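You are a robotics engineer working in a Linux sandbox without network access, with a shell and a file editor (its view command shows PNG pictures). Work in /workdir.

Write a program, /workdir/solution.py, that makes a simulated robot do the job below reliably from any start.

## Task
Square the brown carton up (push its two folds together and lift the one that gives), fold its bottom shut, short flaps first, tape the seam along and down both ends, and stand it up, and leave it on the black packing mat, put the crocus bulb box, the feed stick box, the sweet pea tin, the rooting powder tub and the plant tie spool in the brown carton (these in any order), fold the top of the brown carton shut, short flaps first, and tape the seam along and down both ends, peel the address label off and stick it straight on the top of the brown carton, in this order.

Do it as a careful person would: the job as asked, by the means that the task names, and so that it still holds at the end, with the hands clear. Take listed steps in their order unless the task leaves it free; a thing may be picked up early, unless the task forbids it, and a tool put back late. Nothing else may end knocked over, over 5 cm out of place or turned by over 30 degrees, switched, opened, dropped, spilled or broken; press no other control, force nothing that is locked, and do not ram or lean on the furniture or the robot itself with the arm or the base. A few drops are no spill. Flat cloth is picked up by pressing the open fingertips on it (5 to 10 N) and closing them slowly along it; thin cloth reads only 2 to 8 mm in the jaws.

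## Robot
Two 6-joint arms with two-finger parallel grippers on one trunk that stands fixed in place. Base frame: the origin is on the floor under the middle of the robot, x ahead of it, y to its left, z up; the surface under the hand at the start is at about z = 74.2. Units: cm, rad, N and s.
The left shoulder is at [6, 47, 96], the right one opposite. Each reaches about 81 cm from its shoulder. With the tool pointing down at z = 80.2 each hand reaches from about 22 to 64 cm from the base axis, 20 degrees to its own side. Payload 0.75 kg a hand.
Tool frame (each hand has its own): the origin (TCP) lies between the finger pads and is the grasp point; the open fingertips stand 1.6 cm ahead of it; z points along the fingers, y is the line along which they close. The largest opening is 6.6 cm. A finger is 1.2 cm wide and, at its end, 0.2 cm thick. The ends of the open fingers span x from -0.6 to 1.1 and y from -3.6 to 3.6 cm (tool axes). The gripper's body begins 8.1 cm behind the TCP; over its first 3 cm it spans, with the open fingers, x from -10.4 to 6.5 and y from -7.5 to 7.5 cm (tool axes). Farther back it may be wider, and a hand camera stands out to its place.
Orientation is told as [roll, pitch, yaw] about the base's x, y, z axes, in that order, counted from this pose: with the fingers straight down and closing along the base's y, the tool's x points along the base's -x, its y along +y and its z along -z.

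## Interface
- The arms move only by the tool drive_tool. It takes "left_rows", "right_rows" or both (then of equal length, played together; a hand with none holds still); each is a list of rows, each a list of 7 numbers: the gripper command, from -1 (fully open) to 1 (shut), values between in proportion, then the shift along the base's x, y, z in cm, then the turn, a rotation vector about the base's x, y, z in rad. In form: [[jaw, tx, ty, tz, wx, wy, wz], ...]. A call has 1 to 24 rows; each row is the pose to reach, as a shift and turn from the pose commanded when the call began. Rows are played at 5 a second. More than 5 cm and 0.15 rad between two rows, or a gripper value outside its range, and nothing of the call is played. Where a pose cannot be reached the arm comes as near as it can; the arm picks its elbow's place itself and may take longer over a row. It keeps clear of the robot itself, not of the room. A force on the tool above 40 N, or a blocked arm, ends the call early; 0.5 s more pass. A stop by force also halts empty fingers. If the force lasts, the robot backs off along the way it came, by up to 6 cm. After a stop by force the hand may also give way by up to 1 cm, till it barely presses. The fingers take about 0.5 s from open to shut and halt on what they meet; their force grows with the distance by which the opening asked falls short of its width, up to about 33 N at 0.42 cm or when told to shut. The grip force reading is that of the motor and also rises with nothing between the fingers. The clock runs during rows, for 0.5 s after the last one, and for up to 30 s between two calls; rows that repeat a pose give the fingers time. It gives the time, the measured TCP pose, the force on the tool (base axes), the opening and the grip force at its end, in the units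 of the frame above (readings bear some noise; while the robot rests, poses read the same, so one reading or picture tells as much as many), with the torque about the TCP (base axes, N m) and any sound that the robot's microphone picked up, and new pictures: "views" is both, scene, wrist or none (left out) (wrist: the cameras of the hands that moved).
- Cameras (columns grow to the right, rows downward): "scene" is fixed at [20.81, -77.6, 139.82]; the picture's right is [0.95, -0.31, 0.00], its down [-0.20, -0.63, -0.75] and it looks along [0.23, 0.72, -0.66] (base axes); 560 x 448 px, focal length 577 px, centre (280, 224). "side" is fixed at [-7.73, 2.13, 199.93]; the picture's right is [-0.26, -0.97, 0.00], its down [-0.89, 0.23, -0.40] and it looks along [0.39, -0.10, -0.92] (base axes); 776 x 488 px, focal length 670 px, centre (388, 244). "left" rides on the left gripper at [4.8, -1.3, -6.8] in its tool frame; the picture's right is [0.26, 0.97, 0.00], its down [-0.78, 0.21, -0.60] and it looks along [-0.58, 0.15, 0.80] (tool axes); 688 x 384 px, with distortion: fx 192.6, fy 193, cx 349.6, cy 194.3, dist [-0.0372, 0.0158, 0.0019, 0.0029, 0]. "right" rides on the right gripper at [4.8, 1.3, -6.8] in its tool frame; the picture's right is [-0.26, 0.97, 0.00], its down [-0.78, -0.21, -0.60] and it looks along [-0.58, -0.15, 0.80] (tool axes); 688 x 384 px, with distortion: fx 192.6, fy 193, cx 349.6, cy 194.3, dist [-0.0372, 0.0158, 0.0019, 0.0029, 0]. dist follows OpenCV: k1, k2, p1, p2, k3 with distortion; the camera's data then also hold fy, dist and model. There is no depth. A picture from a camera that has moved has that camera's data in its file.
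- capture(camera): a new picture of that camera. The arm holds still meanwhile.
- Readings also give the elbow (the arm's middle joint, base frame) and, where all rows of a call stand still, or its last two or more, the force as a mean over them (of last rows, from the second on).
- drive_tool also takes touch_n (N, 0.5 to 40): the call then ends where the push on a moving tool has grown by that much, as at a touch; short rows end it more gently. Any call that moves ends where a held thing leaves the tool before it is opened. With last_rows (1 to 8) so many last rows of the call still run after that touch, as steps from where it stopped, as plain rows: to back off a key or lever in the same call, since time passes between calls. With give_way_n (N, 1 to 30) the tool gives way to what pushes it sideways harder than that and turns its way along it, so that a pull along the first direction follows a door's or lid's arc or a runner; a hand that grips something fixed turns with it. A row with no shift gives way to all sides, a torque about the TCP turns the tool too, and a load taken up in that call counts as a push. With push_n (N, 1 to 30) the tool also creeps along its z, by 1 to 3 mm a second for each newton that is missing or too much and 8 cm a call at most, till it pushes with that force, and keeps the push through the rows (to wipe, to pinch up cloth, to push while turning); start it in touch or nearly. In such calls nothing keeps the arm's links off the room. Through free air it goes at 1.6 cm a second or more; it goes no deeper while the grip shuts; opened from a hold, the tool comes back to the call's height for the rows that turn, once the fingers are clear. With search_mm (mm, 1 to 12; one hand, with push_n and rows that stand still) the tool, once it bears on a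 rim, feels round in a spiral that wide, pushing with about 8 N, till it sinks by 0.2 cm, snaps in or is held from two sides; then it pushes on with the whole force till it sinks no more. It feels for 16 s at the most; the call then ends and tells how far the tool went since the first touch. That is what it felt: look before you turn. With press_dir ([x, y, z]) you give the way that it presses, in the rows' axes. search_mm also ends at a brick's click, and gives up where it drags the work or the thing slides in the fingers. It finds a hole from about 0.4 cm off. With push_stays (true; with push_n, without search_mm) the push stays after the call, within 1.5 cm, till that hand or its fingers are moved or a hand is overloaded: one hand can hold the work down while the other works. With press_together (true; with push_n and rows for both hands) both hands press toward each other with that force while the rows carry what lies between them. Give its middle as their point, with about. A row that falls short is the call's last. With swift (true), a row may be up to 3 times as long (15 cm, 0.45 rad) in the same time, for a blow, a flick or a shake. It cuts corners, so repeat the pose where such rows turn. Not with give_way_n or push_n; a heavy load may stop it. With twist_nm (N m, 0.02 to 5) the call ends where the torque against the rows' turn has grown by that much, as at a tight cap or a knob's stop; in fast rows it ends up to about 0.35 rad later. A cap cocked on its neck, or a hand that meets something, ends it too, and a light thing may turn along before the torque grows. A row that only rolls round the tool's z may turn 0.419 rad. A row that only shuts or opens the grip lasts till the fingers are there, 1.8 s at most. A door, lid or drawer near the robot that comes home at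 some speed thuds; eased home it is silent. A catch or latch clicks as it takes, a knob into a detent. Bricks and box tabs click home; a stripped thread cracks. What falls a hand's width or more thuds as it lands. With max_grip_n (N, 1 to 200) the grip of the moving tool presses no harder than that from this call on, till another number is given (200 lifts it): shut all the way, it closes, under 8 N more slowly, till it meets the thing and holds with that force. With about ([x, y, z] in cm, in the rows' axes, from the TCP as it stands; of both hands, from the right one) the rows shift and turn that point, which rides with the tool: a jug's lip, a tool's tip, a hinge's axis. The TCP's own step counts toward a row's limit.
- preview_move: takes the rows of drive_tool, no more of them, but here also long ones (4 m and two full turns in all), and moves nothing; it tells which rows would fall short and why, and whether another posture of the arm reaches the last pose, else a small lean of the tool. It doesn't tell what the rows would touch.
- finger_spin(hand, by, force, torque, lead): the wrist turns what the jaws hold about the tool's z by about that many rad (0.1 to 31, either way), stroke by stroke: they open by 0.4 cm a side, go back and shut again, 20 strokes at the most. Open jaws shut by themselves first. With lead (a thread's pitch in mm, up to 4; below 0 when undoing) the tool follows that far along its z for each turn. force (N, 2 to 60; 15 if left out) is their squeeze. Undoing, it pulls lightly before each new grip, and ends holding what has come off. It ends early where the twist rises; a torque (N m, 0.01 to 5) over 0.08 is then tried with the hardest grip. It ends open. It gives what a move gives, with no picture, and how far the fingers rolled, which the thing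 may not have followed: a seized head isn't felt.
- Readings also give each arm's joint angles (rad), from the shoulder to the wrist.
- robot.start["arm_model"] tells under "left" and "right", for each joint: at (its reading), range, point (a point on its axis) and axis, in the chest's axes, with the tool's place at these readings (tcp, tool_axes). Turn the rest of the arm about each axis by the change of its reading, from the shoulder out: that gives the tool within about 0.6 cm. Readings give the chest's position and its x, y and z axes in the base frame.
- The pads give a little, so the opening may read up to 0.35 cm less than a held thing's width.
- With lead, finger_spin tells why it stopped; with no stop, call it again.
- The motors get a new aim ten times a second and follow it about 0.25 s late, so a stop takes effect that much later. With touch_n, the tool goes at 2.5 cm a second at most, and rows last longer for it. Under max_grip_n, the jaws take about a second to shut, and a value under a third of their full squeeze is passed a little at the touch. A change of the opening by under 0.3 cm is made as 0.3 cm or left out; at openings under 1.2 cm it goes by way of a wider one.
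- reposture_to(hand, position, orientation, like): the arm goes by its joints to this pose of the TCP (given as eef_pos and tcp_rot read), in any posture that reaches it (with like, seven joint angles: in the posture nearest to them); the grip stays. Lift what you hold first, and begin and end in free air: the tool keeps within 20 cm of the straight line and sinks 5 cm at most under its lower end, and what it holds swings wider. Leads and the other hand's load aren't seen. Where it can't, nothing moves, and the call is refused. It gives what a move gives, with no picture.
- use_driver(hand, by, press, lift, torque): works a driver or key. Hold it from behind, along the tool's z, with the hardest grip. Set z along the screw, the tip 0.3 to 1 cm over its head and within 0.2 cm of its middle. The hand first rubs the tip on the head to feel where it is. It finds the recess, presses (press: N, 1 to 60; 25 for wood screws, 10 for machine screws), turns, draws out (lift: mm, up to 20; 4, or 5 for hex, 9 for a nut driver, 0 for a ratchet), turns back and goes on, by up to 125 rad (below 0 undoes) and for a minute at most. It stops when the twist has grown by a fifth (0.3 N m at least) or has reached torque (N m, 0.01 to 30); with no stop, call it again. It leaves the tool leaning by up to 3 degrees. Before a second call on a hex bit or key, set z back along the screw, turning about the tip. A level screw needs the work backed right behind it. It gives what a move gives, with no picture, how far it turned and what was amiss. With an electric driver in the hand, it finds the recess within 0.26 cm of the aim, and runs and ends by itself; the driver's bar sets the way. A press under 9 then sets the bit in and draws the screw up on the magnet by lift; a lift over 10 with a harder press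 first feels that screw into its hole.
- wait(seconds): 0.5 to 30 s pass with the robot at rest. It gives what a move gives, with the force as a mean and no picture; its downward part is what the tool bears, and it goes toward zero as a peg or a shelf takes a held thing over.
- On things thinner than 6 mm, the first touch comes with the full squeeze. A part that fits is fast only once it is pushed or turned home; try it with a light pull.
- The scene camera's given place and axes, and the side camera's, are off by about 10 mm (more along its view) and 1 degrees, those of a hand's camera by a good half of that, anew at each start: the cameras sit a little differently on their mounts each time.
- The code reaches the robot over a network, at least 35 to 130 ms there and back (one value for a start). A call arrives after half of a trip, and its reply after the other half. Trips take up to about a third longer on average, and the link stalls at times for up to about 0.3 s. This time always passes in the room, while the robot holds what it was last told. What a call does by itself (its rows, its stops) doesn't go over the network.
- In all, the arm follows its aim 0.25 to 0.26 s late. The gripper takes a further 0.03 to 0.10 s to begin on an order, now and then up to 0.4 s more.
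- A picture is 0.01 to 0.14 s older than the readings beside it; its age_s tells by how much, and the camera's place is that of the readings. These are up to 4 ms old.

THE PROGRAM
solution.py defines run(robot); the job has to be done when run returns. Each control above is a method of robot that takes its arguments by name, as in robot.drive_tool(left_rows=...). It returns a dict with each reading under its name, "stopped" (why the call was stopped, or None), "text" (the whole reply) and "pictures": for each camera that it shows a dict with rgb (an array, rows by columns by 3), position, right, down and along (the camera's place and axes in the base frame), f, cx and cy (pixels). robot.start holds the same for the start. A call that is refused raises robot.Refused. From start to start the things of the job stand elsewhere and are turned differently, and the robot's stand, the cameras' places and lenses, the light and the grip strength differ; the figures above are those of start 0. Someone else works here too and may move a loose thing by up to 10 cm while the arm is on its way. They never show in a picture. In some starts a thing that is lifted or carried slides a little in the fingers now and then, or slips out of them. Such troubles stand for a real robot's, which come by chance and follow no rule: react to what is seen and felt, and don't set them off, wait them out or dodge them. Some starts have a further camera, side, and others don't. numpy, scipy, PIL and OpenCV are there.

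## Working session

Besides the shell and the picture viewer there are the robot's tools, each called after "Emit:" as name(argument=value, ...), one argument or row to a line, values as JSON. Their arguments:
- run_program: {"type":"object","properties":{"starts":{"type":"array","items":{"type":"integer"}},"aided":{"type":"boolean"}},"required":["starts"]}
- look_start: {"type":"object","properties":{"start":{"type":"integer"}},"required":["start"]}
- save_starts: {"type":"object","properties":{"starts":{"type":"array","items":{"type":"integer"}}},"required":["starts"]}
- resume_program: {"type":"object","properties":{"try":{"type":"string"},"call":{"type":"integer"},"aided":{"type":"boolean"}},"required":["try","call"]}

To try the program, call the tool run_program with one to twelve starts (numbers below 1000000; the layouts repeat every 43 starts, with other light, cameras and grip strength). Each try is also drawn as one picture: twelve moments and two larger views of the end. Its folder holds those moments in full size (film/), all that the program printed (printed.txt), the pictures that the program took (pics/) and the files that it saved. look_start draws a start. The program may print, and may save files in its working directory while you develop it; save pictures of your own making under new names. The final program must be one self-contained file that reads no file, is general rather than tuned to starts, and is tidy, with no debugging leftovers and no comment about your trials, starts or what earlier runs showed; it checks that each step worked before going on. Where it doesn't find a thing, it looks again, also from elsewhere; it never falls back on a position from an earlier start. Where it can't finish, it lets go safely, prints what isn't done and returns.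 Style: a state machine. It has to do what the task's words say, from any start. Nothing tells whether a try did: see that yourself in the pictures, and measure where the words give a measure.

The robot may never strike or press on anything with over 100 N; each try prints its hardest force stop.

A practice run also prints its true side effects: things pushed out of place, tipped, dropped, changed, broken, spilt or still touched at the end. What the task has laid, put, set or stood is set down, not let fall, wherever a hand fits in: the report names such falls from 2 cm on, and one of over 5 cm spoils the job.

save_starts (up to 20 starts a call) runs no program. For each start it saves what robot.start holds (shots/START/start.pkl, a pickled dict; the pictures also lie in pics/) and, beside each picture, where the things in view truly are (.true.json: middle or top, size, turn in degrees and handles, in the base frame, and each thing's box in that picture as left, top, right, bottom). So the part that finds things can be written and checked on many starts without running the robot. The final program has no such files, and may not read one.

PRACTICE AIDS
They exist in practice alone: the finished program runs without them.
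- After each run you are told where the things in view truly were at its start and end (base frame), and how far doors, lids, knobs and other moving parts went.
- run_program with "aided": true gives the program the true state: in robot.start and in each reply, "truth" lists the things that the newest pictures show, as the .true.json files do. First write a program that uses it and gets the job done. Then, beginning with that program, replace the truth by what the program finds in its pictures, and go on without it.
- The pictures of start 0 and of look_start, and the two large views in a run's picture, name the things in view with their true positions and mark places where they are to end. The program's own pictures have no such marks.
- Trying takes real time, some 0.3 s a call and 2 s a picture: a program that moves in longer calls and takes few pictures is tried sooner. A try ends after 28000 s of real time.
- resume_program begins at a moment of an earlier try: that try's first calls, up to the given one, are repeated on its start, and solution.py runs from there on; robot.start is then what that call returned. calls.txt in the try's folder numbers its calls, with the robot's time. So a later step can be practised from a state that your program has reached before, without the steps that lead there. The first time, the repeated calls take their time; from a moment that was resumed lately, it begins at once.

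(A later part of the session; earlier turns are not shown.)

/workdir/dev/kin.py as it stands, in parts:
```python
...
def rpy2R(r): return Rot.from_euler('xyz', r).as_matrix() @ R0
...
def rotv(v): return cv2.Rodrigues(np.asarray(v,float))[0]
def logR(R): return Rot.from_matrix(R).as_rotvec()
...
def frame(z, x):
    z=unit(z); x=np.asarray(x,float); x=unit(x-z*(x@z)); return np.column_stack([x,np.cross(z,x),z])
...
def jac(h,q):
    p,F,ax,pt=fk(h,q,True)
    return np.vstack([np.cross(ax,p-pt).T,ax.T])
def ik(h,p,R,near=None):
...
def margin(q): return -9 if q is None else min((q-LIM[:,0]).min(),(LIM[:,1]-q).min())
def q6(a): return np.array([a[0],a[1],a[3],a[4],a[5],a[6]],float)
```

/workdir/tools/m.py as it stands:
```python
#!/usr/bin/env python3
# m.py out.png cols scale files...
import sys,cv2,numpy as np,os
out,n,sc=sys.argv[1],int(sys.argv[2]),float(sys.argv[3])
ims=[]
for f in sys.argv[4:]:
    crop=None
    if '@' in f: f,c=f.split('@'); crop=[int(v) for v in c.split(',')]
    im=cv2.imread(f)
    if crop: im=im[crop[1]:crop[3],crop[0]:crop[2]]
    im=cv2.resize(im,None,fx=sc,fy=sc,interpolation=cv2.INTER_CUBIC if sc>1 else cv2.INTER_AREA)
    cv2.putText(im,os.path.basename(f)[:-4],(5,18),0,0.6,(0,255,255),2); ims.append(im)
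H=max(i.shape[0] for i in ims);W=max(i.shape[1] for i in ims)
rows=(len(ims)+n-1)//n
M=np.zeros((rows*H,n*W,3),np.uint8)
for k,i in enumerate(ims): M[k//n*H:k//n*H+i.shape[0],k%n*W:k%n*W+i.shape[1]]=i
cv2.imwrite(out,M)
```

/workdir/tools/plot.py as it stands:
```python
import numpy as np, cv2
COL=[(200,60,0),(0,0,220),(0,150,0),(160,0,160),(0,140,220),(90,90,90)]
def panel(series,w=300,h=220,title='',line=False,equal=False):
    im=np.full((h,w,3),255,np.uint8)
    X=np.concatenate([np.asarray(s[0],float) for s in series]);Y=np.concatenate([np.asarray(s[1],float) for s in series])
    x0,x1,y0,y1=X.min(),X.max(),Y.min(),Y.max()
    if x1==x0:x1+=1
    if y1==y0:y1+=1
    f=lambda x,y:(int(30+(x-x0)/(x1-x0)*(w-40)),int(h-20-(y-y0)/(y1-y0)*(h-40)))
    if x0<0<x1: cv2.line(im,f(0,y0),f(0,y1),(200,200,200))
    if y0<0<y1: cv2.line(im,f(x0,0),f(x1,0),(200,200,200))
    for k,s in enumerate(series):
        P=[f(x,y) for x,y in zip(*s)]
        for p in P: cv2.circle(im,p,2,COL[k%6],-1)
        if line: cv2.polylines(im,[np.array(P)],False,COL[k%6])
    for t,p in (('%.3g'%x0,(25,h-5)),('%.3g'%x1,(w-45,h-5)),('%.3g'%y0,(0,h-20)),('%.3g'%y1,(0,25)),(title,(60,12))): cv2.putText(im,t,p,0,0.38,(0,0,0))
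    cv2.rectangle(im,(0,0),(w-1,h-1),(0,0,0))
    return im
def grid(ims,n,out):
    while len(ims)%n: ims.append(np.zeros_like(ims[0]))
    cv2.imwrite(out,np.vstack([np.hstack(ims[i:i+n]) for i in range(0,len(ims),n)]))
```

View /workdir/tmp/a.png

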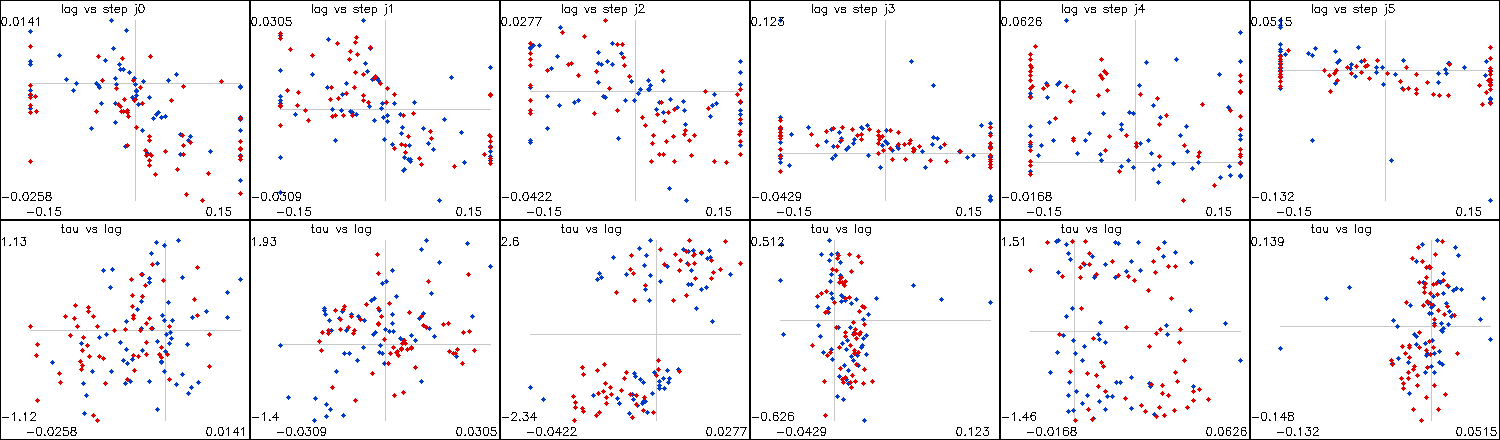

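```bash
cd /workdir; cat > tmp/t.py <<'E'
import sys; sys.path[:0]=['dev','tools']
from kin import *
import pickle
np.set_printoptions(suppress=True,linewidth=200)
log=pickle.load(open('runs/005_start0/log.pkl','rb'))
for hi,h in enumerate(('right',)):
    cp=None
    for cmd,r in log[:34]:
        q=q6(r[h+'_joint angles']); c=ik(h,*cmd[h],q)
        J=jac(h,q); W=np.r_[np.array(r[h+'_contact_force'])/100,r[h+'_ft_torque']]
        if cp is not None: print(*['%5.2f'%v for v in c],'|',*['%5d'%v for v in 1000*(c-cp)],'|',*['%4d'%v for v in 1000*(q-c)],'|',*['%5.2f'%v for v in J.T@W],'|',np.round(r[h+'_eef_pos']-cmd[h][0],1))
        cp=c
E
python3 tmp/t.py; python3 -c "
import pkgutil; print([m.name for m in pkgutil.iter_modules() if 'site-packages' in str(m.module_finder.path) or 'dist-packages' in str(m.module_finder.path)])"
```

```text
 0.22  0.02  2.24  0.51  0.93 -1.40 |  -491  -108   767   514  -630 -2106 |   -3   -3  -19    4   39    3 |  0.14 -0.54 -0.98  0.25 -0.18  0.00 | [-0.   0.2  0.7]
 0.20 -0.12  2.37  0.63  0.76 -1.45 |   -18  -143   130   112  -164   -49 |   -6    6  -16    1   45    2 | -0.32 -0.10 -1.89  0.32 -1.00  0.01 | [-0.2  0.2  0.3]
 0.30 -0.17  2.41  0.67  0.66 -1.31 |    98   -49    39    42  -105   137 |  -19    5  -17    1   47  -14 | -0.65  0.07 -1.55 -0.04 -0.97 -0.13 | [-0.  -0.1  0.3]
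 0.02  0.18  2.06  0.57  1.28 -0.30 |  -279   343  -346   -94   618  1009 |   -2  -18   18    7    2   -8 |  0.82  0.23  1.71 -0.39  0.89 -0.15 | [-0.5  0.   0.3]
-0.01  0.09  2.18  0.62  1.19 -0.34 |   -28   -89   119    48   -84   -36 |   -1   -2    0    4    9    4 | -0.30  0.39 -1.11  0.27 -0.92  0.07 | [-0.1  0.   0.2]
-0.03  0.18  2.11  0.63  1.24 -0.42 |   -24    97   -72    11    44   -82 |   -4  -19   21    4    2    0 |  0.70  0.05  1.78 -0.30  1.05  0.05 | [-0.6 -0.   0.2]
 0.49  0.13  1.69  0.19  1.27 -0.97 |   522   -50  -420  -444    34  -553 |  -14   12   -3   19   27   -4 | -0.33  0.31  1.34 -0.20  0.67  0.08 | [-0.3 -0.3 -0.3]
 0.49  0.12  1.76  0.20  1.17 -1.04 |     1    -9    73    10   -97   -72 |  -15   21  -19   20   33   -9 | -0.44 -0.09 -2.12  0.06 -1.38  0.07 | [ 0.1 -0.2 -0.2]
 0.46  0.19  1.71  0.21  1.17 -1.13 |   -31    62   -55    11    -4   -88 |   -3   -1    1   16   31   -5 |  0.09  0.51  2.32 -0.20  1.36  0.07 | [-0.6 -0.1  0.1]
 0.04  0.03  2.53  1.81  0.96 -1.32 |  -420  -159   827  1602  -207  -185 |    8   -5    0   -1   -1   14 | -0.45  0.74 -0.71  0.33 -0.66  0.03 | [-0.2  0.2  0.1]
 0.04 -0.03  2.57  1.85  0.87 -1.33 |     5   -52    40    35   -88   -10 |    0   -2    7   11   10    5 | -0.61  0.67 -1.00  0.42 -0.51  0.05 | [-0.2  0.1  0.1]
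 0.11 -0.10  2.56  1.79  0.73 -1.18 |    69   -76   -10   -61  -146   153 |    0   -2   18   22    5   -9 | -0.21  1.66  1.54 -0.39 -0.69 -0.01 | [-0.4 -0.  -0.2]
-0.18 -0.23  2.33  0.75  1.11 -0.86 |  -292  -127  -228 -1041   387   312 |   -6    1   10   16   19    2 |  0.44  0.77  1.09 -0.08  0.06  0.07 | [-0.4  0.2 -0. ]
-0.20 -0.25  2.38  0.80  1.08 -1.01 |   -16   -23    41    58   -32  -148 |   -5    2   -8    3   29    6 | -0.50 -0.05 -1.64  0.41 -0.88  0.03 | [-0.1  0.1  0.4]
-0.01 -0.36  2.41  0.75  0.96 -0.83 |   189  -111    33   -59  -117   180 |  -24    0  -11   11   33  -10 | -0.88  0.09 -1.54  0.15 -1.03 -0.03 | [ 0.1 -0.2  0.5]
 0.36 -0.14  2.09  0.42  0.95 -1.35 |   362   223  -320  -325   -15  -521 |  -14    4   -7   15   38    0 |  0.29 -0.08  1.68 -0.08  1.07  0.09 | [-0.3 -0.2  0. ]
 0.37 -0.19  2.14  0.39  0.94 -1.31 |    14   -44    49   -30    -9    44 |  -20   19  -27   21   45  -19 | -0.54 -0.16 -1.99  0.09 -1.15 -0.07 | [ 0.2 -0.1  0.2]
 0.30 -0.16  2.15  0.44  0.94 -1.38 |   -66    22    13    49     2   -67 |    0    2  -24    7   40   -3 |  0.05 -0.95 -0.89  0.22  0.03  0.04 | [-0.1  0.3  0.6]
 0.51  0.28  1.79  0.20  1.54 -0.31 |   201   441  -363  -237   601  1065 |  -16  -10   12   13    3  -15 |  0.05  0.32  2.18 -0.42  1.11 -0.07 | [-0.1 -0.4  0.3]
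 0.56  0.30  1.79  0.18  1.55 -0.26 |    52    18    -2   -25     6    45 |  -15  -12    9   16    8  -11 | -0.09  0.65  2.29 -0.38  0.94 -0.09 | [-0.2 -0.3  0.4]
 0.57  0.21  1.90  0.21  1.44 -0.25 |     7   -88   114    35  -104    10 |  -15    7   -6    8   19  -11 | -0.49 -0.07 -1.90 -0.10 -1.10 -0.08 | [ 0.1 -0.3  0.1]
 0.53  0.00  1.87  0.22  1.12 -0.99 |   -34  -203   -31     5  -324  -737 |   -6   24   -7   15   32   -6 |  0.30  1.30  0.95 -0.01  0.04  0.03 | [-0.4 -0.1 -0.7]
 0.51  0.03  1.80  0.22  1.16 -0.95 |   -16    27   -64     6    40    37 |   -6    7   -8   15   29  -23 |  0.64  0.60  2.16 -0.09  1.15 -0.10 | [-0.3 -0.1 -0. ]
 0.49 -0.00  1.88  0.32  1.10 -1.05 |   -27   -34    72    99   -58   -93 |   -5   22  -24    8   30    0 | -0.33  0.22 -2.03  0.14 -1.40  0.04 | [ 0.1  0.1 -0.1]
 0.26  0.16  2.07  1.06  0.84  0.05 |  -226   164   190   731  -260  1093 |    8  -15    0  -10   -5   12 | -0.06 -0.80 -0.96  0.17 -0.04 -0.11 | [-0.1  0.2  0.5]
 0.28  0.19  2.04  1.13  0.81 -0.08 |    19    34   -24    78   -27  -125 |   -4  -16   18   -7   -4   20 |  0.42  0.20  2.04 -0.60  0.90  0.02 | [-0.4 -0.4  0. ]
 0.22  0.23  2.02  1.12  0.88 -0.09 |   -56    35   -24   -16    64    -8 |    6  -18   27    8  -16   10 |  0.79 -0.11  1.94 -0.36  1.00  0.14 | [-0.6  0.   0. ]
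 0.52  0.22  1.56  0.13  1.44  0.75 |   294    -5  -462  -987   563   836 |   -7  -13   14    3    0    0 |  0.01  0.27  2.26 -0.17  1.47 -0.04 | [-0.2 -0.3  0.1]
 0.52  0.09  1.72  0.20  1.27  0.74 |     0  -136   160    68  -176   -11 |    0    5   -1   -7    0   10 | -0.34  0.01 -2.13  0.05 -1.46  0.07 | [ 0.1 -0.1 -0.2]
 0.50  0.12  1.61  0.22  1.38  0.79 |   -18    34  -105    21   113    56 |    5  -14   23   -5  -10   -3 |  0.38  0.62  2.56 -0.22  1.46 -0.11 | [-0.5 -0.1 -0.1]
 0.66 -0.03  1.83 -0.06  1.47 -0.72 |   158  -150   222  -284    85 -1515 |  -24   20  -24   23   25  -16 | -0.18 -0.16 -2.10 -0.02 -1.22  0.11 | [ 0.3 -0.1  0. ]
 0.66 -0.05  1.84 -0.03  1.40 -0.59 |    -4   -19     0    30   -66   129 |  -18   18  -20   20   26  -22 | -0.06 -0.13 -2.23 -0.07 -1.33 -0.04 | [ 0.2 -0.1 -0. ]
 0.70 -0.04  1.83 -0.03  1.41 -0.54 |    43     4    -9    -1    15    55 |  -19   11  -10   22   11  -25 |  0.18  0.35 -1.03  0.09 -0.99 -0.08 | [ 0.2 -0.1 -0.1]
['OpenGL', 'PIL', 'absl', 'etils', 'fsspec', 'glfw', 'importlib_resources', 'mujoco', 'numpy', 'scipy', 'typing_extensions', 'zipp']
```

```bash
cd /workdir; cat > dev/cam.py <<'E'
class Cam:
    def __init__(s,pic):
        s.rgb=pic.get('rgb'); s.p=np.array(pic['position'],float)
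        U,_,V=np.linalg.svd(np.column_stack([pic['right'],pic['down'],pic['along']])); s.R=U@V
        s.f=np.array([pic['f'],pic.get('fy',pic['f'])],float); s.c=np.array([pic['cx'],pic['cy']],float)
        s.dist=np.array(pic.get('dist',np.zeros(5)),float)
    def project(s,P):
        Q=(np.asarray(P,float)-s.p)@s.R; z=np.maximum(Q[...,2],1e-3); x,y=Q[...,0]/z,Q[...,1]/z
        k1,k2,p1,p2,k3=s.dist; r=np.minimum(x*x+y*y,9); g=1+r*(k1+r*(k2+r*k3))
        return np.stack([x*g+2*p1*x*y+p2*(r+2*x*x),y*g+p1*(r+2*y*y)+2*p2*x*y],-1)*s.f+s.c-0.5
    def ray(s,uv):
        uv=np.asarray(uv,float); K=np.array([[s.f[0],0,s.c[0]-.5],[0,s.f[1],s.c[1]-.5],[0,0,1]])
        n=cv2.undistortPointsIter(uv.reshape(-1,1,2),K,s.dist,None,None,(3,40,1e-6)).reshape(-1,2)
        d=np.c_[n,np.ones(len(n))]@s.R.T
        return (d/np.linalg.norm(d,axis=1,keepdims=True)).reshape(uv.shape[:-1]+(3,))
    def on_plane(s,uv,z):
        d=s.ray(uv); return s.p+d*((z-s.p[2])/d[...,2:3])
E
cat > tools/common.py <<'E'
import sys,pickle,json,glob,os
sys.path[:0]=['/workdir/dev','/workdir/tools']
exec(open('/workdir/dev/kin.py').read()); exec(open('/workdir/dev/cam.py').read())
np.set_printoptions(suppress=True,linewidth=200,precision=2)
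def loadpic(f):
    d=json.load(open(f[:-4]+'.json')); d['rgb']=cv2.imread(f)[:,:,::-1].copy(); return d
def poly(im,c,P,col=(0,0,255),closed=True,sc=1):
    P=np.array(P,float)
    if closed: P=np.vstack([P,P[:1]])
    for a,b in zip(P[:-1],P[1:]):
        L=a+(b-a)*np.linspace(0,1,30)[:,None]; L=L[((L-c.p)@c.R[:,2])>1]
        if len(L)>1:
            uv=(c.project(L)+0.5)*sc-0.5; uv=uv[np.abs(uv).max(1)<3000]
            if len(uv)>1: cv2.polylines(im,[(uv*16).astype(np.int32)],False,col,1,cv2.LINE_AA,4)
E
cat > tmp/t.py <<'E'
exec(open('/workdir/tools/common.py').read())
fs=sorted(glob.glob('runs/005_start0/pics/*_right.png'))[0:12:2]+sorted(glob.glob('runs/005_start0/pics/*_left.png'))[1:12:4]
ims=[]
for f in fs:
    c=Cam(loadpic(f)); im=c.rgb[:,:,::-1].copy()
    poly(im,c,[[23.5,0,74.2],[53.5,0,74.2],[53.5,-44,74.2],[23.5,-44,74.2]])
    poly(im,c,[[26,-3.5,75.2],[51,-3.5,75.2],[51,-40.5,75.4],[26,-40.5,75.4]],(255,0,0))
    ims.append(cv2.resize(im,None,fx=.8,fy=.8))
from plot import grid
grid(ims,3,'tmp/a.png')
E
python3 tmp/t.py
```

```text
(no output)
```

View /workdir/tmp/a.png

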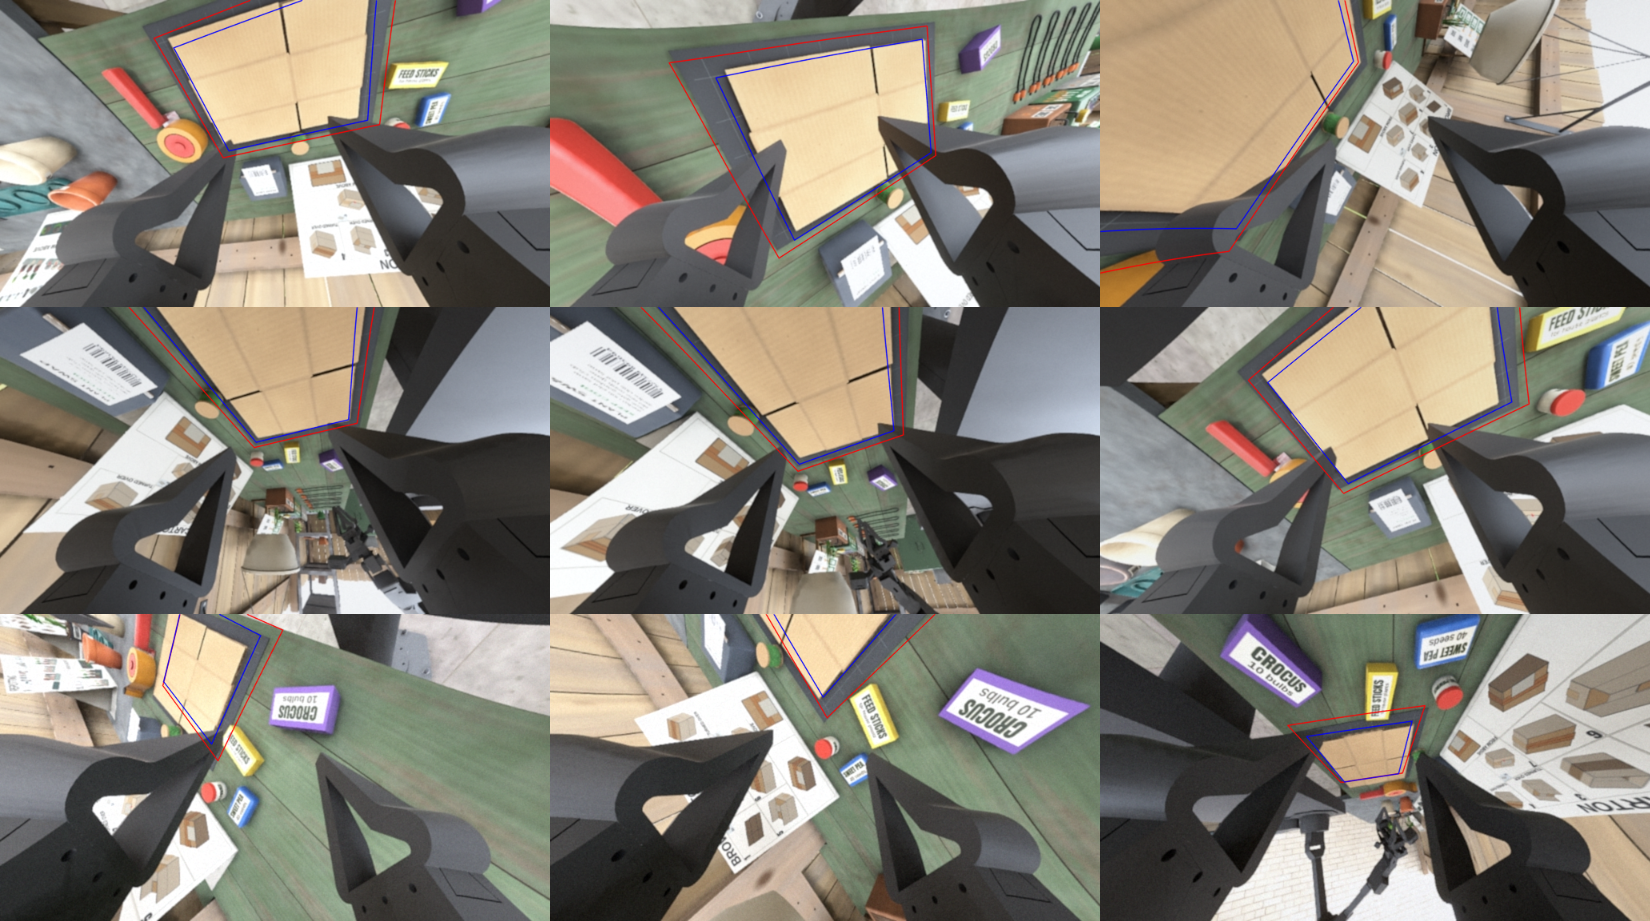

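```bash
cd /workdir; cat > dev/bot0.py <<'E'
np.set_printoptions(suppress=True,linewidth=200,precision=2)
HANDS=('left','right')
X,Y,Z=np.eye(3)
def V(*a): return np.array(a,float)
def rad(d): return np.radians(d)
class Bot:
    def __init__(s, robot):
        s.r=robot; s.last=robot.start; s.truth=robot.start.get('truth',[])
        s.cmd={h:s.pose(h) for h in HANDS}
        s.jaw={h:(1.0 if s.last[h+'_gripper_force']>3 else float(np.clip(1-2*s.last[h+'_gripper_width']/6.6,-1,1))) for h in HANDS}
        s.n=0
    def pose(s,h): return np.array(s.last[h+'_eef_pos'],float), rpy2R(s.last[h+'_tcp_rot'])
    def q(s,h): return q6(s.last[h+'_joint angles'])
    def force(s,h): return np.array(s.last[h+'_contact_force'])
    def play(s,paths,**kw):
        n=max(len(v) for v in paths.values())
        paths={h:v+[v[-1]]*(n-len(v)) for h,v in paths.items()}
        for h,v in paths.items():
            q=s.q(h)
            for k,(j,p,R) in enumerate(v):
                q2=ik(h,p,R,q)
                if margin(q2)<0 or np.abs(q2-q).max()>0.6: print('  !! IK',h,k,p,q2); break
                q=q2
        for a in range(0,n,24):
            rows={h+'_rows':[[float(j),*map(float,p-s.cmd[h][0]),*map(float,logR(R@s.cmd[h][1].T))] for j,p,R in v[a:a+24]] for h,v in paths.items()}
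            k=dict(kw)
            if a+24<n: k.pop('views',None)
            s.last=s.r.drive_tool(**rows,**k); s.n+=1
            s.truth=s.last.get('truth',s.truth)
            for h,v in paths.items():
                j,p,R=v[a:a+24][-1]; s.cmd[h]=(p,R); s.jaw[h]=j
            extra={k:v for k,v in s.last.items() if not k.startswith(('left_','right_','chest','right joints allow','left joints allow')) and k not in('text','clock','truth','pictures','stopped')}
            if extra: print('  ++',extra)
            if s.last['stopped']:
                print('  STOP',s.last['stopped'])
                for h in paths: s.cmd[h]=s.pose(h)
                return False
        return True
    def line(s,h,wps,step=3.0,rstep=0.12,jaw=None):
        p0,Ra=s.cmd[h]; out=[]; j=s.jaw[h] if jaw is None else jaw
        for p,R in wps:
            p=p0 if p is None else np.array(p,float); R=Ra if R is None else R
            w=logR(R@Ra.T); n=max(1,int(np.ceil(max(np.linalg.norm(p-p0)/step,np.linalg.norm(w)/rstep))))
            out+=[(j,p0+(p-p0)*k/n,rotv(w*k/n)@Ra) for k in range(1,n+1)]
            p0,Ra=p,R
        return out
    def go(s,h,p=None,R=None,jaw=None,step=3.0,rstep=0.12,hold=0,fix=0,say=True,**kw):
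        path=s.line(h,[(p,R)],step,rstep,jaw); path+=path[-1:]*hold
        j,p,R=path[-1]
        ok=s.play({h:path},**kw)
        for i in range(fix):
            a,A=s.pose(h); c,C=s.cmd[h]
            if np.linalg.norm(a-p)<0.15: break
            s.play({h:[(j,c+(p-a),R@A.T@C)]*2})
        if say:
            a,A=s.pose(h); print('#%d'%s.n,h,'at',a,'err',a-p,np.round(np.degrees(logR(A@R.T))),'F',s.force(h),'w',s.last[h+'_gripper_width'])
        return ok
    def rel(s,h,d,**kw): return s.go(h,s.cmd[h][0]+np.array(d,float),**kw)
    def snap(s,*cams):
        for c in cams:
            r=s.r.capture(camera=c); s.n+=1; s.truth=r.get('truth',s.truth)
        return r
    def T(s,name):
        for t in s.truth:
            if t['name']==name: return t
    def show(s,tag=''):
        o=[]
        for t in s.truth:
            n=t['name']
            if n in('brown carton','red tape gun'): o.append('%s %s y%s t%s'%(n[-6:],t['centre'],t['yaw'],t['tilt']))
            elif 'now' in t: o.append('%s:%d'%(''.join(w[0] for w in n.split()[2:]),t['now']))
        print('#%d'%s.n,tag,' '.join(sorted(o)))
E
cat > dev/e4.py <<'E'
def run(robot):
    b=Bot(robot)
    TIP=1.6
    RL=frame([0,-np.sin(rad(25)),-np.cos(rad(25))],[0,1,0])
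    RR=frame([0,np.sin(rad(30)),-np.cos(rad(30))],[0,-1,0])
    tipL=V(38.5,-2.3,74.2); tipR=V(38.5,-41.8,74.2)
    b.go('left',tipL+[0,0,12]-RL[:,2]*TIP,RL,jaw=-0.6)
    b.go('right',tipR+[0,0,12]-RR[:,2]*TIP,RR,jaw=-0.6)
    b.go('left',tipL+[0,0,2]-RL[:,2]*TIP,RL,fix=2)
    b.go('right',tipR+[0,0,2]-RR[:,2]*TIP,RR,fix=2)
    b.rel('left',[0,0,-4],touch_n=4,step=0.5)
    b.rel('right',[0,0,-4],touch_n=4,step=0.5,views='both')
    b.snap('left','side'); b.show()
    p0=b.cmd['right'][0].copy()
    b.go('right',p0+[0,2.0,0.2],step=0.5); b.show()
    b.go('right',p0+[0,3.0,0.8],step=0.5); b.show()
    for th in (10,20,30,45,60):
        b.go('right',p0+[0,3.0+14*(1-np.cos(rad(th))),14*np.sin(rad(th))],step=0.7); b.snap('side'); b.show(th)
    b.snap('scene')
    b.rel('right',[0,-15,0],step=0.7); b.snap('scene'); b.show()
    robot.wait(seconds=10); b.snap('scene'); b.show()
E
cat > mk <<'E'
#!/bin/bash
cd /workdir; cat dev/kin.py dev/cam.py dev/bot0.py "$@" > solution.py; python3 -m py_compile solution.py
E
chmod +x mk; ./mk dev/e4.py
```

```text
(no output)
```

Emit:
run_program(
  starts=[0],
  aided=true,
)

```text
start 0: the program ran to its end; ended at 46 s after 29 calls; force stops 0; side effects: none; picture: runs/006_start0/film.png
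truly, at the start (base frame, cm): brown carton middle [38.5, -14.5, 74.4], turned -90.0 degrees; black packing mat top [38.5, -22.0, 74.2], turned 90.0 degrees; crocus bulb box middle [30.7, 15.2, 76.0], turned -66.0 degrees; brown carton inside top [34.0, -14.5, 82.0], turned -90.0 degrees; feed stick box middle [43.2, 7.0, 75.2], turned 80.0 degrees; sweet pea tin middle [52.8, 13.8, 75.1], turned -177.0 degrees; rooting powder tub middle [55.6, 5.7, 76.0], turned -179.0 degrees; plant tie spool middle [54.8, -19.5, 76.2], turned -24.0 degrees; address label middle [61.5, -32.0, 81.5], turned -90.0 degrees; hanging planter middle [57.0, 26.0, 121.1], turned 90.0 degrees; brown carton back wall middle [38.5, -29.5, 75.3], turned to 178.0 degrees (shut 90.0, open 0.0); brown carton back bottom flap middle [29.6, -29.5, 75.3], turned to 0.0 degrees (shut 90.0, open 0.0); brown carton left wall middle [38.5, -11.0, 75.0], turned to 2.0 degrees (shut 90.0, open 0.0); brown carton front bottom flap middle [29.6, -14.5, 74.4], turned to 0.0 degrees (shut 90.0, open 0.0); brown carton left bottom flap middle [30.0, -11.0, 75.0], turned to 0.0 degrees (shut 90.0, open 0.0); brown carton right wall middle [38.5, -33.0, 74.6], turned to 2.0 degrees (shut 90.0, open 0.0)
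truly, at the end (base frame, cm): brown carton middle [38.5, -14.5, 74.4], turned -90.0 degrees; black packing mat top [38.5, -22.0, 74.2], turned 90.0 degrees; crocus bulb box middle [30.7, 15.2, 76.0], turned -66.0 degrees; brown carton inside top [34.0, -14.5, 82.0], turned -90.0 degrees; feed stick box middle [43.2, 7.0, 75.2], turned 80.0 degrees; sweet pea tin middle [52.8, 13.8, 75.1], turned -177.0 degrees; rooting powder tub middle [55.6, 5.7, 76.0], turned -179.0 degrees; plant tie spool middle [54.8, -19.5, 76.2], turned -24.0 degrees; address label middle [61.5, -32.0, 81.5], turned -90.0 degrees; brown carton left wall middle [38.5, -11.0, 75.0], turned to 2.0 degrees (shut 90.0, open 0.0); brown carton left bottom flap middle [30.0, -11.0, 75.0], turned to 0.0 degrees (shut 90.0, open 0.0); brown carton left top flap middle [47.0, -11.0, 75.0], turned to 0.0 degrees (shut 90.0, open 0.0); red tape gun middle [42.9, -51.0, 76.9], turned 4.0 degrees; brown carton front bottom flap middle [29.6, -14.5, 74.4], turned to 0.0 degrees (shut 90.0, open 0.0); brown carton front top flap middle [47.4, -14.5, 74.4], turned to 0.0 degrees (shut 90.0, open 0.0); brown carton right wall middle [38.5, -33.0, 74.6], turned to 2.0 degrees (shut 90.0, open 0.0)
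truly, parts that move: brown carton back wall turns from 90 (shut) to 0 (open) degrees: 178 at the start, 178 to 178 on the way, 178 at the end; brown carton back bottom flap turns from 90 (shut) to 0 (open) degrees: 0 at the start, 0 to 0 on the way, 0 at the end; brown carton left wall turns from 90 (shut) to 0 (open) degrees: 2 at the start, 2 to 2 on the way, 2 at the end; brown carton front bottom flap turns from 90 (shut) to 0 (open) degrees: 0 at the start, 0 to 0 on the way, 0 at the end; brown carton left bottom flap turns from 90 (shut) to 0 (open) degrees: 0 at the start, 0 to 0 on the way, 0 at the end; brown carton right wall turns from 90 (shut) to 0 (open) degrees: 2 at the start, 2 to 2 on the way, 2 at the end; brown carton left top flap turns from 90 (shut) to 0 (open) degrees: 0 at the start, 0 to 0 on the way, 0 at the end; brown carton front top flap turns from 90 (shut) to 0 (open) degrees: 0 at the start, 0 to 0 on the way, 0 at the end
d in row 5 (left hand): the force on the tool changed by as much as was asked; the commanded pose now lies on the row's line, as far along as the tool got
#9 left at [38.31 -1.36 76.17] err [-0.12  0.52  2.92] [-0.  2. -1.] F [-0.8  2.2  1.6] w 5.29
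  ++ {'stopped in row 3 (right hand)': "the force on the tool changed by as much as was asked; the commanded pose now lies on the row's line, as far along as the tool got"}
  STOP stopped in row 3 (right hand): the force on the tool changed by as much as was asked; the commanded pose now lies on the row's line, as far along as the tool got
#10 right at [ 38.6  -42.32  77.53] err [0.27 0.72 4.9 ] [ 1. -0.  2.] F [ 0.5  1.  -2.8] w 5.29
#12  carton [38.5, -14.5, 74.4] y-90.0 t0 lbf:0 ltf:0 lw:2 pe gun [42.9, -51.0, 76.9] y4.0 t0 rbf:0 rtf:0 rw:2
#13 right at [ 38.69 -40.64  77.6 ] err [ 0.09 -0.32 -0.13] [ 0.  0. -0.] F [ 4.3 -1.  -3.1] w 5.29
#13  bw:178 carton [38.5, -14.5, 74.4] y-90.0 t0 lbf:0 lw:2 pe gun [42.9, -51.0, 76.9] y4.0 t0 rbf:0 rtf:0 rw:2
#14 right at [ 38.72 -39.7   78.25] err [ 0.12 -0.38 -0.08] [ 0.  0. -0.] F [ 5.3 -2.1 -4. ] w 5.29
#14  bw:178 carton [38.5, -14.5, 74.4] y-90.0 t0 lbf:0 lw:2 pe gun [42.9, -51.0, 76.9] y4.0 t0 rbf:0 rtf:0 rw:2
#15 right at [ 38.68 -39.46  79.8 ] err [ 0.08 -0.35 -0.16] [ 0.  0. -0.] F [ 3.6 -0.4 -5.1] w 5.29
#16 10 bw:178 carton [38.5, -14.5, 74.4] y-90.0 t0 lbf:0 lw:2 pe gun [42.9, -51.0, 76.9] y4.0 t0 rbf:0 rtf:0 rw:2
#17 right at [ 38.47 -38.71  82.03] err [-0.13 -0.23 -0.29] [ 0.  1. -0.] F [ 1.7 -1.  -3.5] w 5.29
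#18 20 bw:178 carton [38.5, -14.5, 74.4] y-90.0 t0 lbf:0 ltf:0 lw:2 rbf:0 rtf:0 rw:2
#19 right at [ 38.26 -37.76  84.11] err [-0.34 -0.32 -0.42] [ 0.  1. -0.] F [-1.7  0.3 -4.8] w 5.29
#20 30 bw:178 carton [38.5, -14.5, 74.4] y-90.0 t0 lbf:0 ltf:0 lw:2 rbf:0 rtf:0 rw:2
#21 right at [ 38.36 -35.67  86.96] err [-0.24 -0.45 -0.47] [-0.  1. -0.] F [-1.  -0.6 -4.1] w 5.29
#22 45 bw:178 carton [38.5, -14.5, 74.4] y-90.0 t0 lbf:0 ltf:0 lw:2 rbf:0 rtf:0 rw:2
#23 right at [ 38.44 -32.77  89.16] err [-0.16 -0.45 -0.49] [-0.  1. -0.] F [-0.6 -0.2 -4.8] w 5.29
#24 60 bw:178 carton [38.5, -14.5, 74.4] y-90.0 t0 fbf:0 ftf:0 lbf:0 ltf:0 lw:2 rw:2
#26 right at [ 38.48 -47.12  89.83] err [-0.12  0.2   0.18] [ 0.  0. -0.] F [-4.6  3.   0.1] w 5.29
#27  carton [38.5, -14.5, 74.4] y-90.0 t0 fbf:0 ftf:0 lbf:0 ltf:0 lw:2 pe gun [42.9, -51.0, 76.9] y4.0 t0 rw:2
#28  carton [38.5, -14.5, 74.4] y-90.0 t0 fbf:0 ftf:0 lbf:0 ltf:0 lw:2 pe gun [42.9, -51.0, 76.9] y4.0 t0 rw:2
```

```bash
cd /workdir/runs/006_start0/pics; ls *.png | tr '\n' ' '; ../../../tools/m.py /workdir/tmp/a.png 2 0.9 $(ls 0*.png | sed -n 5,8p)
```

```text
000_left.png 000_right.png 000_scene.png 000_side.png 012_right.png 012_scene.png 013_left.png 014_side.png 018_side.png 021_side.png 023_side.png 025_side.png 028_side.png 029_scene.png 032_scene.png 035_scene.png 
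```

View /workdir/tmp/a.png

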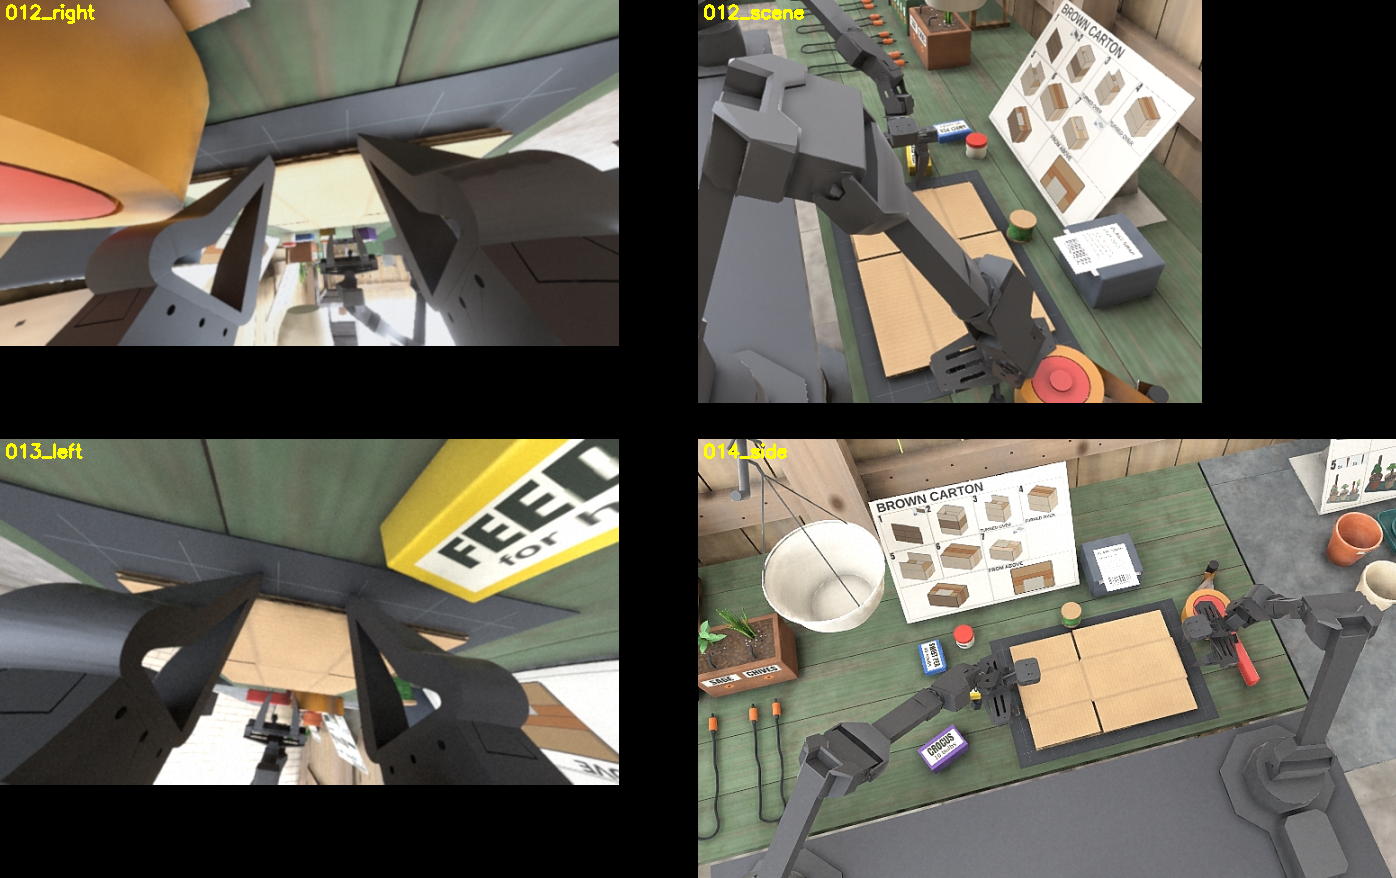

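```bash
cd /workdir; python3 - <<'E'
s=open('dev/bot0.py').read()
s=s.replace("and k not in('text'","and not k.startswith('stopped') and k not in('text'").replace("print('  STOP',s.last['stopped'])","print('  STOP',s.last['stopped'][:75])")
s=s.replace("if n in('brown carton','red tape gun'): o.append('%s %s y%s t%s'%(n[-6:],t['centre'],t['yaw'],t['tilt']))","if n in names: o.append('_%s %s y%d t%d'%(n.split()[-1],t['centre'],t['yaw'],t['tilt']))").replace("def show(s,tag=''):","def show(s,tag='',names=('brown carton',)):")
open('dev/bot0.py','w').write(s)
E
cat > dev/e4.py <<'E'
def run(robot):
    b=Bot(robot)
    TIP=1.6
    RL=frame([0,-np.sin(rad(25)),-np.cos(rad(25))],[0,1,0])
    RRf=lambda a: frame([0,np.sin(rad(a)),-np.cos(rad(a))],[0,-1,0])
    RR=RRf(8)
    tipL=V(38.5,-2.6,74.2); tipR=V(37.5,-41.6,74.2)
    b.go('left',tipL+[0,0,12]-RL[:,2]*TIP,RL,jaw=-0.6,say=0)
    b.go('right',tipR+[0,0,12]-RR[:,2]*TIP,RR,jaw=-0.6,say=0)
    b.go('left',tipL+[0,0,2]-RL[:,2]*TIP,RL,fix=2,say=0)
    b.go('right',tipR+[0,0,2]-RR[:,2]*TIP,RR,fix=2,say=0)
    b.rel('left',[0,0,-4],touch_n=5,step=0.5)
    b.rel('right',[0,0,-4],touch_n=5,step=0.5)
    b.snap('side'); b.show()
    p0=b.cmd['right'][0].copy()
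    b.go('right',p0+[0,2.0,0.1],step=0.5); b.show()
    b.go('right',p0+[0,3.0,0.6],step=0.5); b.show()
    for th in (10,20,30,45,60):
        b.go('right',p0+[0,3.0+14*(1-np.cos(rad(th))),14*np.sin(rad(th))],RRf(min(8+th,45)),step=0.7); b.snap('side'); b.show(th)
    b.snap('scene')
    b.rel('right',[0,-15,0],step=0.7); b.snap('scene'); b.show()
    robot.wait(seconds=10); b.snap('scene'); b.show()
E
./mk dev/e4.py
```

```text
(no output)
```

Emit:
run_program(
  starts=[0],
  aided=true,
)

```text
start 0: the program ran to its end; ended at 46 s after 28 calls; force stops 0; side effects: none; picture: runs/007_start0/film.png
truly, at the start (base frame, cm): brown carton middle [38.5, -14.5, 74.4], turned -90.0 degrees; black packing mat top [38.5, -22.0, 74.2], turned 90.0 degrees; crocus bulb box middle [30.7, 15.2, 76.0], turned -66.0 degrees; brown carton inside top [34.0, -14.5, 82.0], turned -90.0 degrees; feed stick box middle [43.2, 7.0, 75.2], turned 80.0 degrees; sweet pea tin middle [52.8, 13.8, 75.1], turned -177.0 degrees; rooting powder tub middle [55.6, 5.7, 76.0], turned -179.0 degrees; plant tie spool middle [54.8, -19.5, 76.2], turned -24.0 degrees; address label middle [61.5, -32.0, 81.5], turned -90.0 degrees; hanging planter middle [57.0, 26.0, 121.1], turned 90.0 degrees; brown carton back wall middle [38.5, -29.5, 75.3], turned to 178.0 degrees (shut 90.0, open 0.0); brown carton back bottom flap middle [29.6, -29.5, 75.3], turned to 0.0 degrees (shut 90.0, open 0.0); brown carton left wall middle [38.5, -11.0, 75.0], turned to 2.0 degrees (shut 90.0, open 0.0); brown carton front bottom flap middle [29.6, -14.5, 74.4], turned to 0.0 degrees (shut 90.0, open 0.0); brown carton left bottom flap middle [30.0, -11.0, 75.0], turned to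 0.0 degrees (shut 90.0, open 0.0); brown carton right wall middle [38.5, -33.0, 74.6], turned to 2.0 degrees (shut 90.0, open 0.0)
truly, at the end (base frame, cm): brown carton middle [39.8, -12.3, 74.4], turned -91.0 degrees; black packing mat top [38.5, -22.0, 74.2], turned 90.0 degrees; crocus bulb box middle [30.7, 15.2, 76.0], turned -66.0 degrees; brown carton inside top [35.4, -12.2, 82.1], turned -91.0 degrees; feed stick box middle [43.2, 7.0, 75.2], turned 80.0 degrees; sweet pea tin middle [52.8, 13.8, 75.1], turned -177.0 degrees; rooting powder tub middle [55.6, 5.7, 76.0], turned -179.0 degrees; plant tie spool middle [55.2, -19.5, 76.1], turned -25.0 degrees; address label middle [61.5, -32.0, 81.5], turned -90.0 degrees; brown carton left wall middle [39.9, -8.7, 75.0], turned to 2.0 degrees (shut 90.0, open 0.0); brown carton left bottom flap middle [31.4, -8.6, 75.0], turned to 0.2 degrees (shut 90.0, open 0.0); brown carton left top flap middle [48.4, -8.9, 75.0], turned to 0.2 degrees (shut 90.0, open 0.0); red tape gun middle [42.9, -50.8, 76.9], turned 5.0 degrees; brown carton front bottom flap middle [31.0, -12.1, 74.4], turned to -0.2 degrees (shut 90.0, open 0.0); brown carton front top flap middle [48.7, -12.4, 74.4], turned to 0.1 degrees (shut 90.0, open 0.0); brown carton right wall middle [39.6, -30.8, 74.6], turned to 2.0 degrees (shut 90.0, open 0.0)
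truly, parts that move: brown carton back wall turns from 90 (shut) to 0 (open) degrees: 178 at the start, 178 to 178 on the way, 178 at the end; brown carton back bottom flap turns from 90 (shut) to 0 (open) degrees: 0 at the start, 0 to 0 on the way, 0 at the end; brown carton left wall turns from 90 (shut) to 0 (open) degrees: 2 at the start, 2 to 2 on the way, 2 at the end; brown carton front bottom flap turns from 90 (shut) to 0 (open) degrees: 0 at the start, -0.2 to 0 on the way, -0.2 at the end; brown carton left bottom flap turns from 90 (shut) to 0 (open) degrees: 0 at the start, 0 to 0.2 on the way, 0.2 at the end; brown carton right wall turns from 90 (shut) to 0 (open) degrees: 2 at the start, 2 to 2 on the way, 2 at the end; brown carton left top flap turns from 90 (shut) to 0 (open) degrees: 0 at the start, 0 to 0.2 on the way, 0.2 at the end; brown carton front top flap turns from 90 (shut) to 0 (open) degrees: 0 at the start, 0 to 0.1 on the way, 0.1 at the end
  STOP stopped in row 5 (left hand): the force on the tool changed by as much as w
#9 left at [38.53 -1.68 76.2 ] err [-0.08  0.42  2.92] [-0.  2. -0.] F [-1.4  1.1 -1.7] w 5.27
  STOP stopped in row 6 (right hand): the force on the tool changed by as much as 
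#10 right at [ 37.5  -42.05  76.05] err [ 0.02 -0.11  2.97] [1. 1. 0.] F [-1.  -1.1 -0.4] w 5.29
#11  _carton [38.5, -14.5, 74.4] y-90 t0 bw:178 lbf:0 ltf:0 lw:2 rbf:0 rw:2
#12 right at [ 37.25 -40.49  76.04] err [-0.25 -0.44 -0.11] [-0.  0. -1.] F [-0.7 -2.6  0.2] w 5.29
#12  _carton [38.5, -13.9, 74.4] y-90 t0 bw:178 lbf:0 ltf:0 lw:2 rbf:0 rw:2
#13 right at [ 37.03 -40.28  76.05] err [-0.47 -1.23 -0.6 ] [-0.  1. -2.] F [-0.7 -7.  -5.5] w 5.29
#13  _carton [38.5, -13.7, 74.4] y-91 t0 bw:178 lbf:0 ltf:0 lw:2 rbf:0 rtf:0 rw:2
#14 right at [ 37.4  -39.9   77.95] err [-0.1  -1.06 -0.53] [-1.  1. -2.] F [ 1.2 -6.8 -4.7] w 5.29
#15 10 _carton [38.7, -13.5, 75.0] y-91 t3 bw:178 lbf:0 ltf:0 lw:2 rbf:0 rtf:0 rw:2
#16 right at [ 37.81 -39.6   80.39] err [ 0.31 -1.39 -0.45] [-1. -0. -2.] F [  4.3 -10.1  -3.7] w 5.29
#17 20 _carton [38.9, -13.3, 75.7] y-90 t7 bw:178 lbf:0 ltf:0 lw:2 rbf:0 rtf:0 rw:2
#18 right at [ 37.68 -39.08  82.42] err [ 0.18 -1.91 -0.63] [-2.  0. -3.] F [ -0.2 -12.7  -1.2] w 5.29
#19 30 _carton [39.0, -13.0, 76.4] y-91 t10 bw:178 lbf:0 ltf:0 lw:2 rbf:0 rtf:0 rw:2
#20 right at [ 38.06 -37.97  85.26] err [ 0.56 -3.02 -0.69] [-3. -0. -3.] F [ -1.  -22.4   2.7] w 5.33
#21 45 _carton [39.4, -12.2, 77.2] y-91 t15 bw:178 lbf:0 ltf:0 lw:2 rbf:0 rtf:0 rw:2
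  ++ {'stops so far': 1}
  STOP stopped in row 6 (right hand): the arm was blocked (hand on something outsi
#22 right at [ 38.86 -36.99  87.7 ] err [ 1.36 -4.94 -0.47] [-3. -1. -6.] F [ 1.3 -1.   0.2] w 5.29
#23 60 _carton [39.9, -11.6, 77.9] y-90 t19 bw:178 lbf:0 ltf:0 lw:2 rbf:0 rtf:0 rw:2
  ++ {'stops so far': 1}
#25 right at [ 38.71 -51.62  87.68] err [-0.15  0.37 -0.02] [ 1.  0. -0.] F [-4.5  4.2  0.9] w 5.29
#26  _carton [39.8, -12.3, 74.4] y-91 t0 fbf:0 ftf:0 lbf:0 ltf:0 lw:2 rbf:0
#27  _carton [39.8, -12.3, 74.4] y-91 t0 fbf:0 ftf:0 lbf:0 ltf:0 lw:2 rbf:0
```

```bash
cd /workdir; cat > dev/e4.py <<'E'
def run(robot):
    b=Bot(robot)
    TIP=1.6
    RLf=lambda a: frame([0,-np.sin(rad(a)),-np.cos(rad(a))],[0,1,0])
    RRf=lambda a: frame([0,np.sin(rad(a)),-np.cos(rad(a))],[0,-1,0])
    RR=RRf(0); RL=RLf(0)
    tipL=V(38.5,-2.0,74.2); tipR=V(38.2,-41.8,74.2)
    b.go('left',tipL+[0,0,12]-RL[:,2]*TIP,RL,jaw=-0.6,say=0)
    b.go('right',tipR+[0,0,12]-RR[:,2]*TIP,RR,jaw=-0.6,say=0)
    b.go('left',tipL+[0,0,2]-RL[:,2]*TIP,RL,fix=2,say=0)
    b.go('right',tipR+[0,0,2]-RR[:,2]*TIP,RR,fix=2,say=0)
    b.rel('left',[0,0,-4],touch_n=5,step=0.5)
    b.rel('right',[0,0,-4],touch_n=5,step=0.5)
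    b.snap('side'); b.show()
    b.rel('left',[0,-1,0],say=0); b.rel('right',[0,1,0],say=0)
    for i in range(7):
        b.play({'left':b.line('left',[(b.cmd['left'][0]+[0,-0.6,0],None)],0.2),'right':b.line('right',[(b.cmd['right'][0]+[0,0.6,0],None)],0.2)})
        print(b.pose('left')[0],b.force('left'),b.pose('right')[0],b.force('right'),b.T('brown carton')['tilt'],b.T('brown carton left wall')['now'])
        if b.last['stopped']: break
    b.snap('left','right')
    for i in range(4):
        b.rel('right',[0,0.2,1.0],step=0.3); b.show()
    b.snap('scene')
E
./mk dev/e4.py
```

```text
(no output)
```

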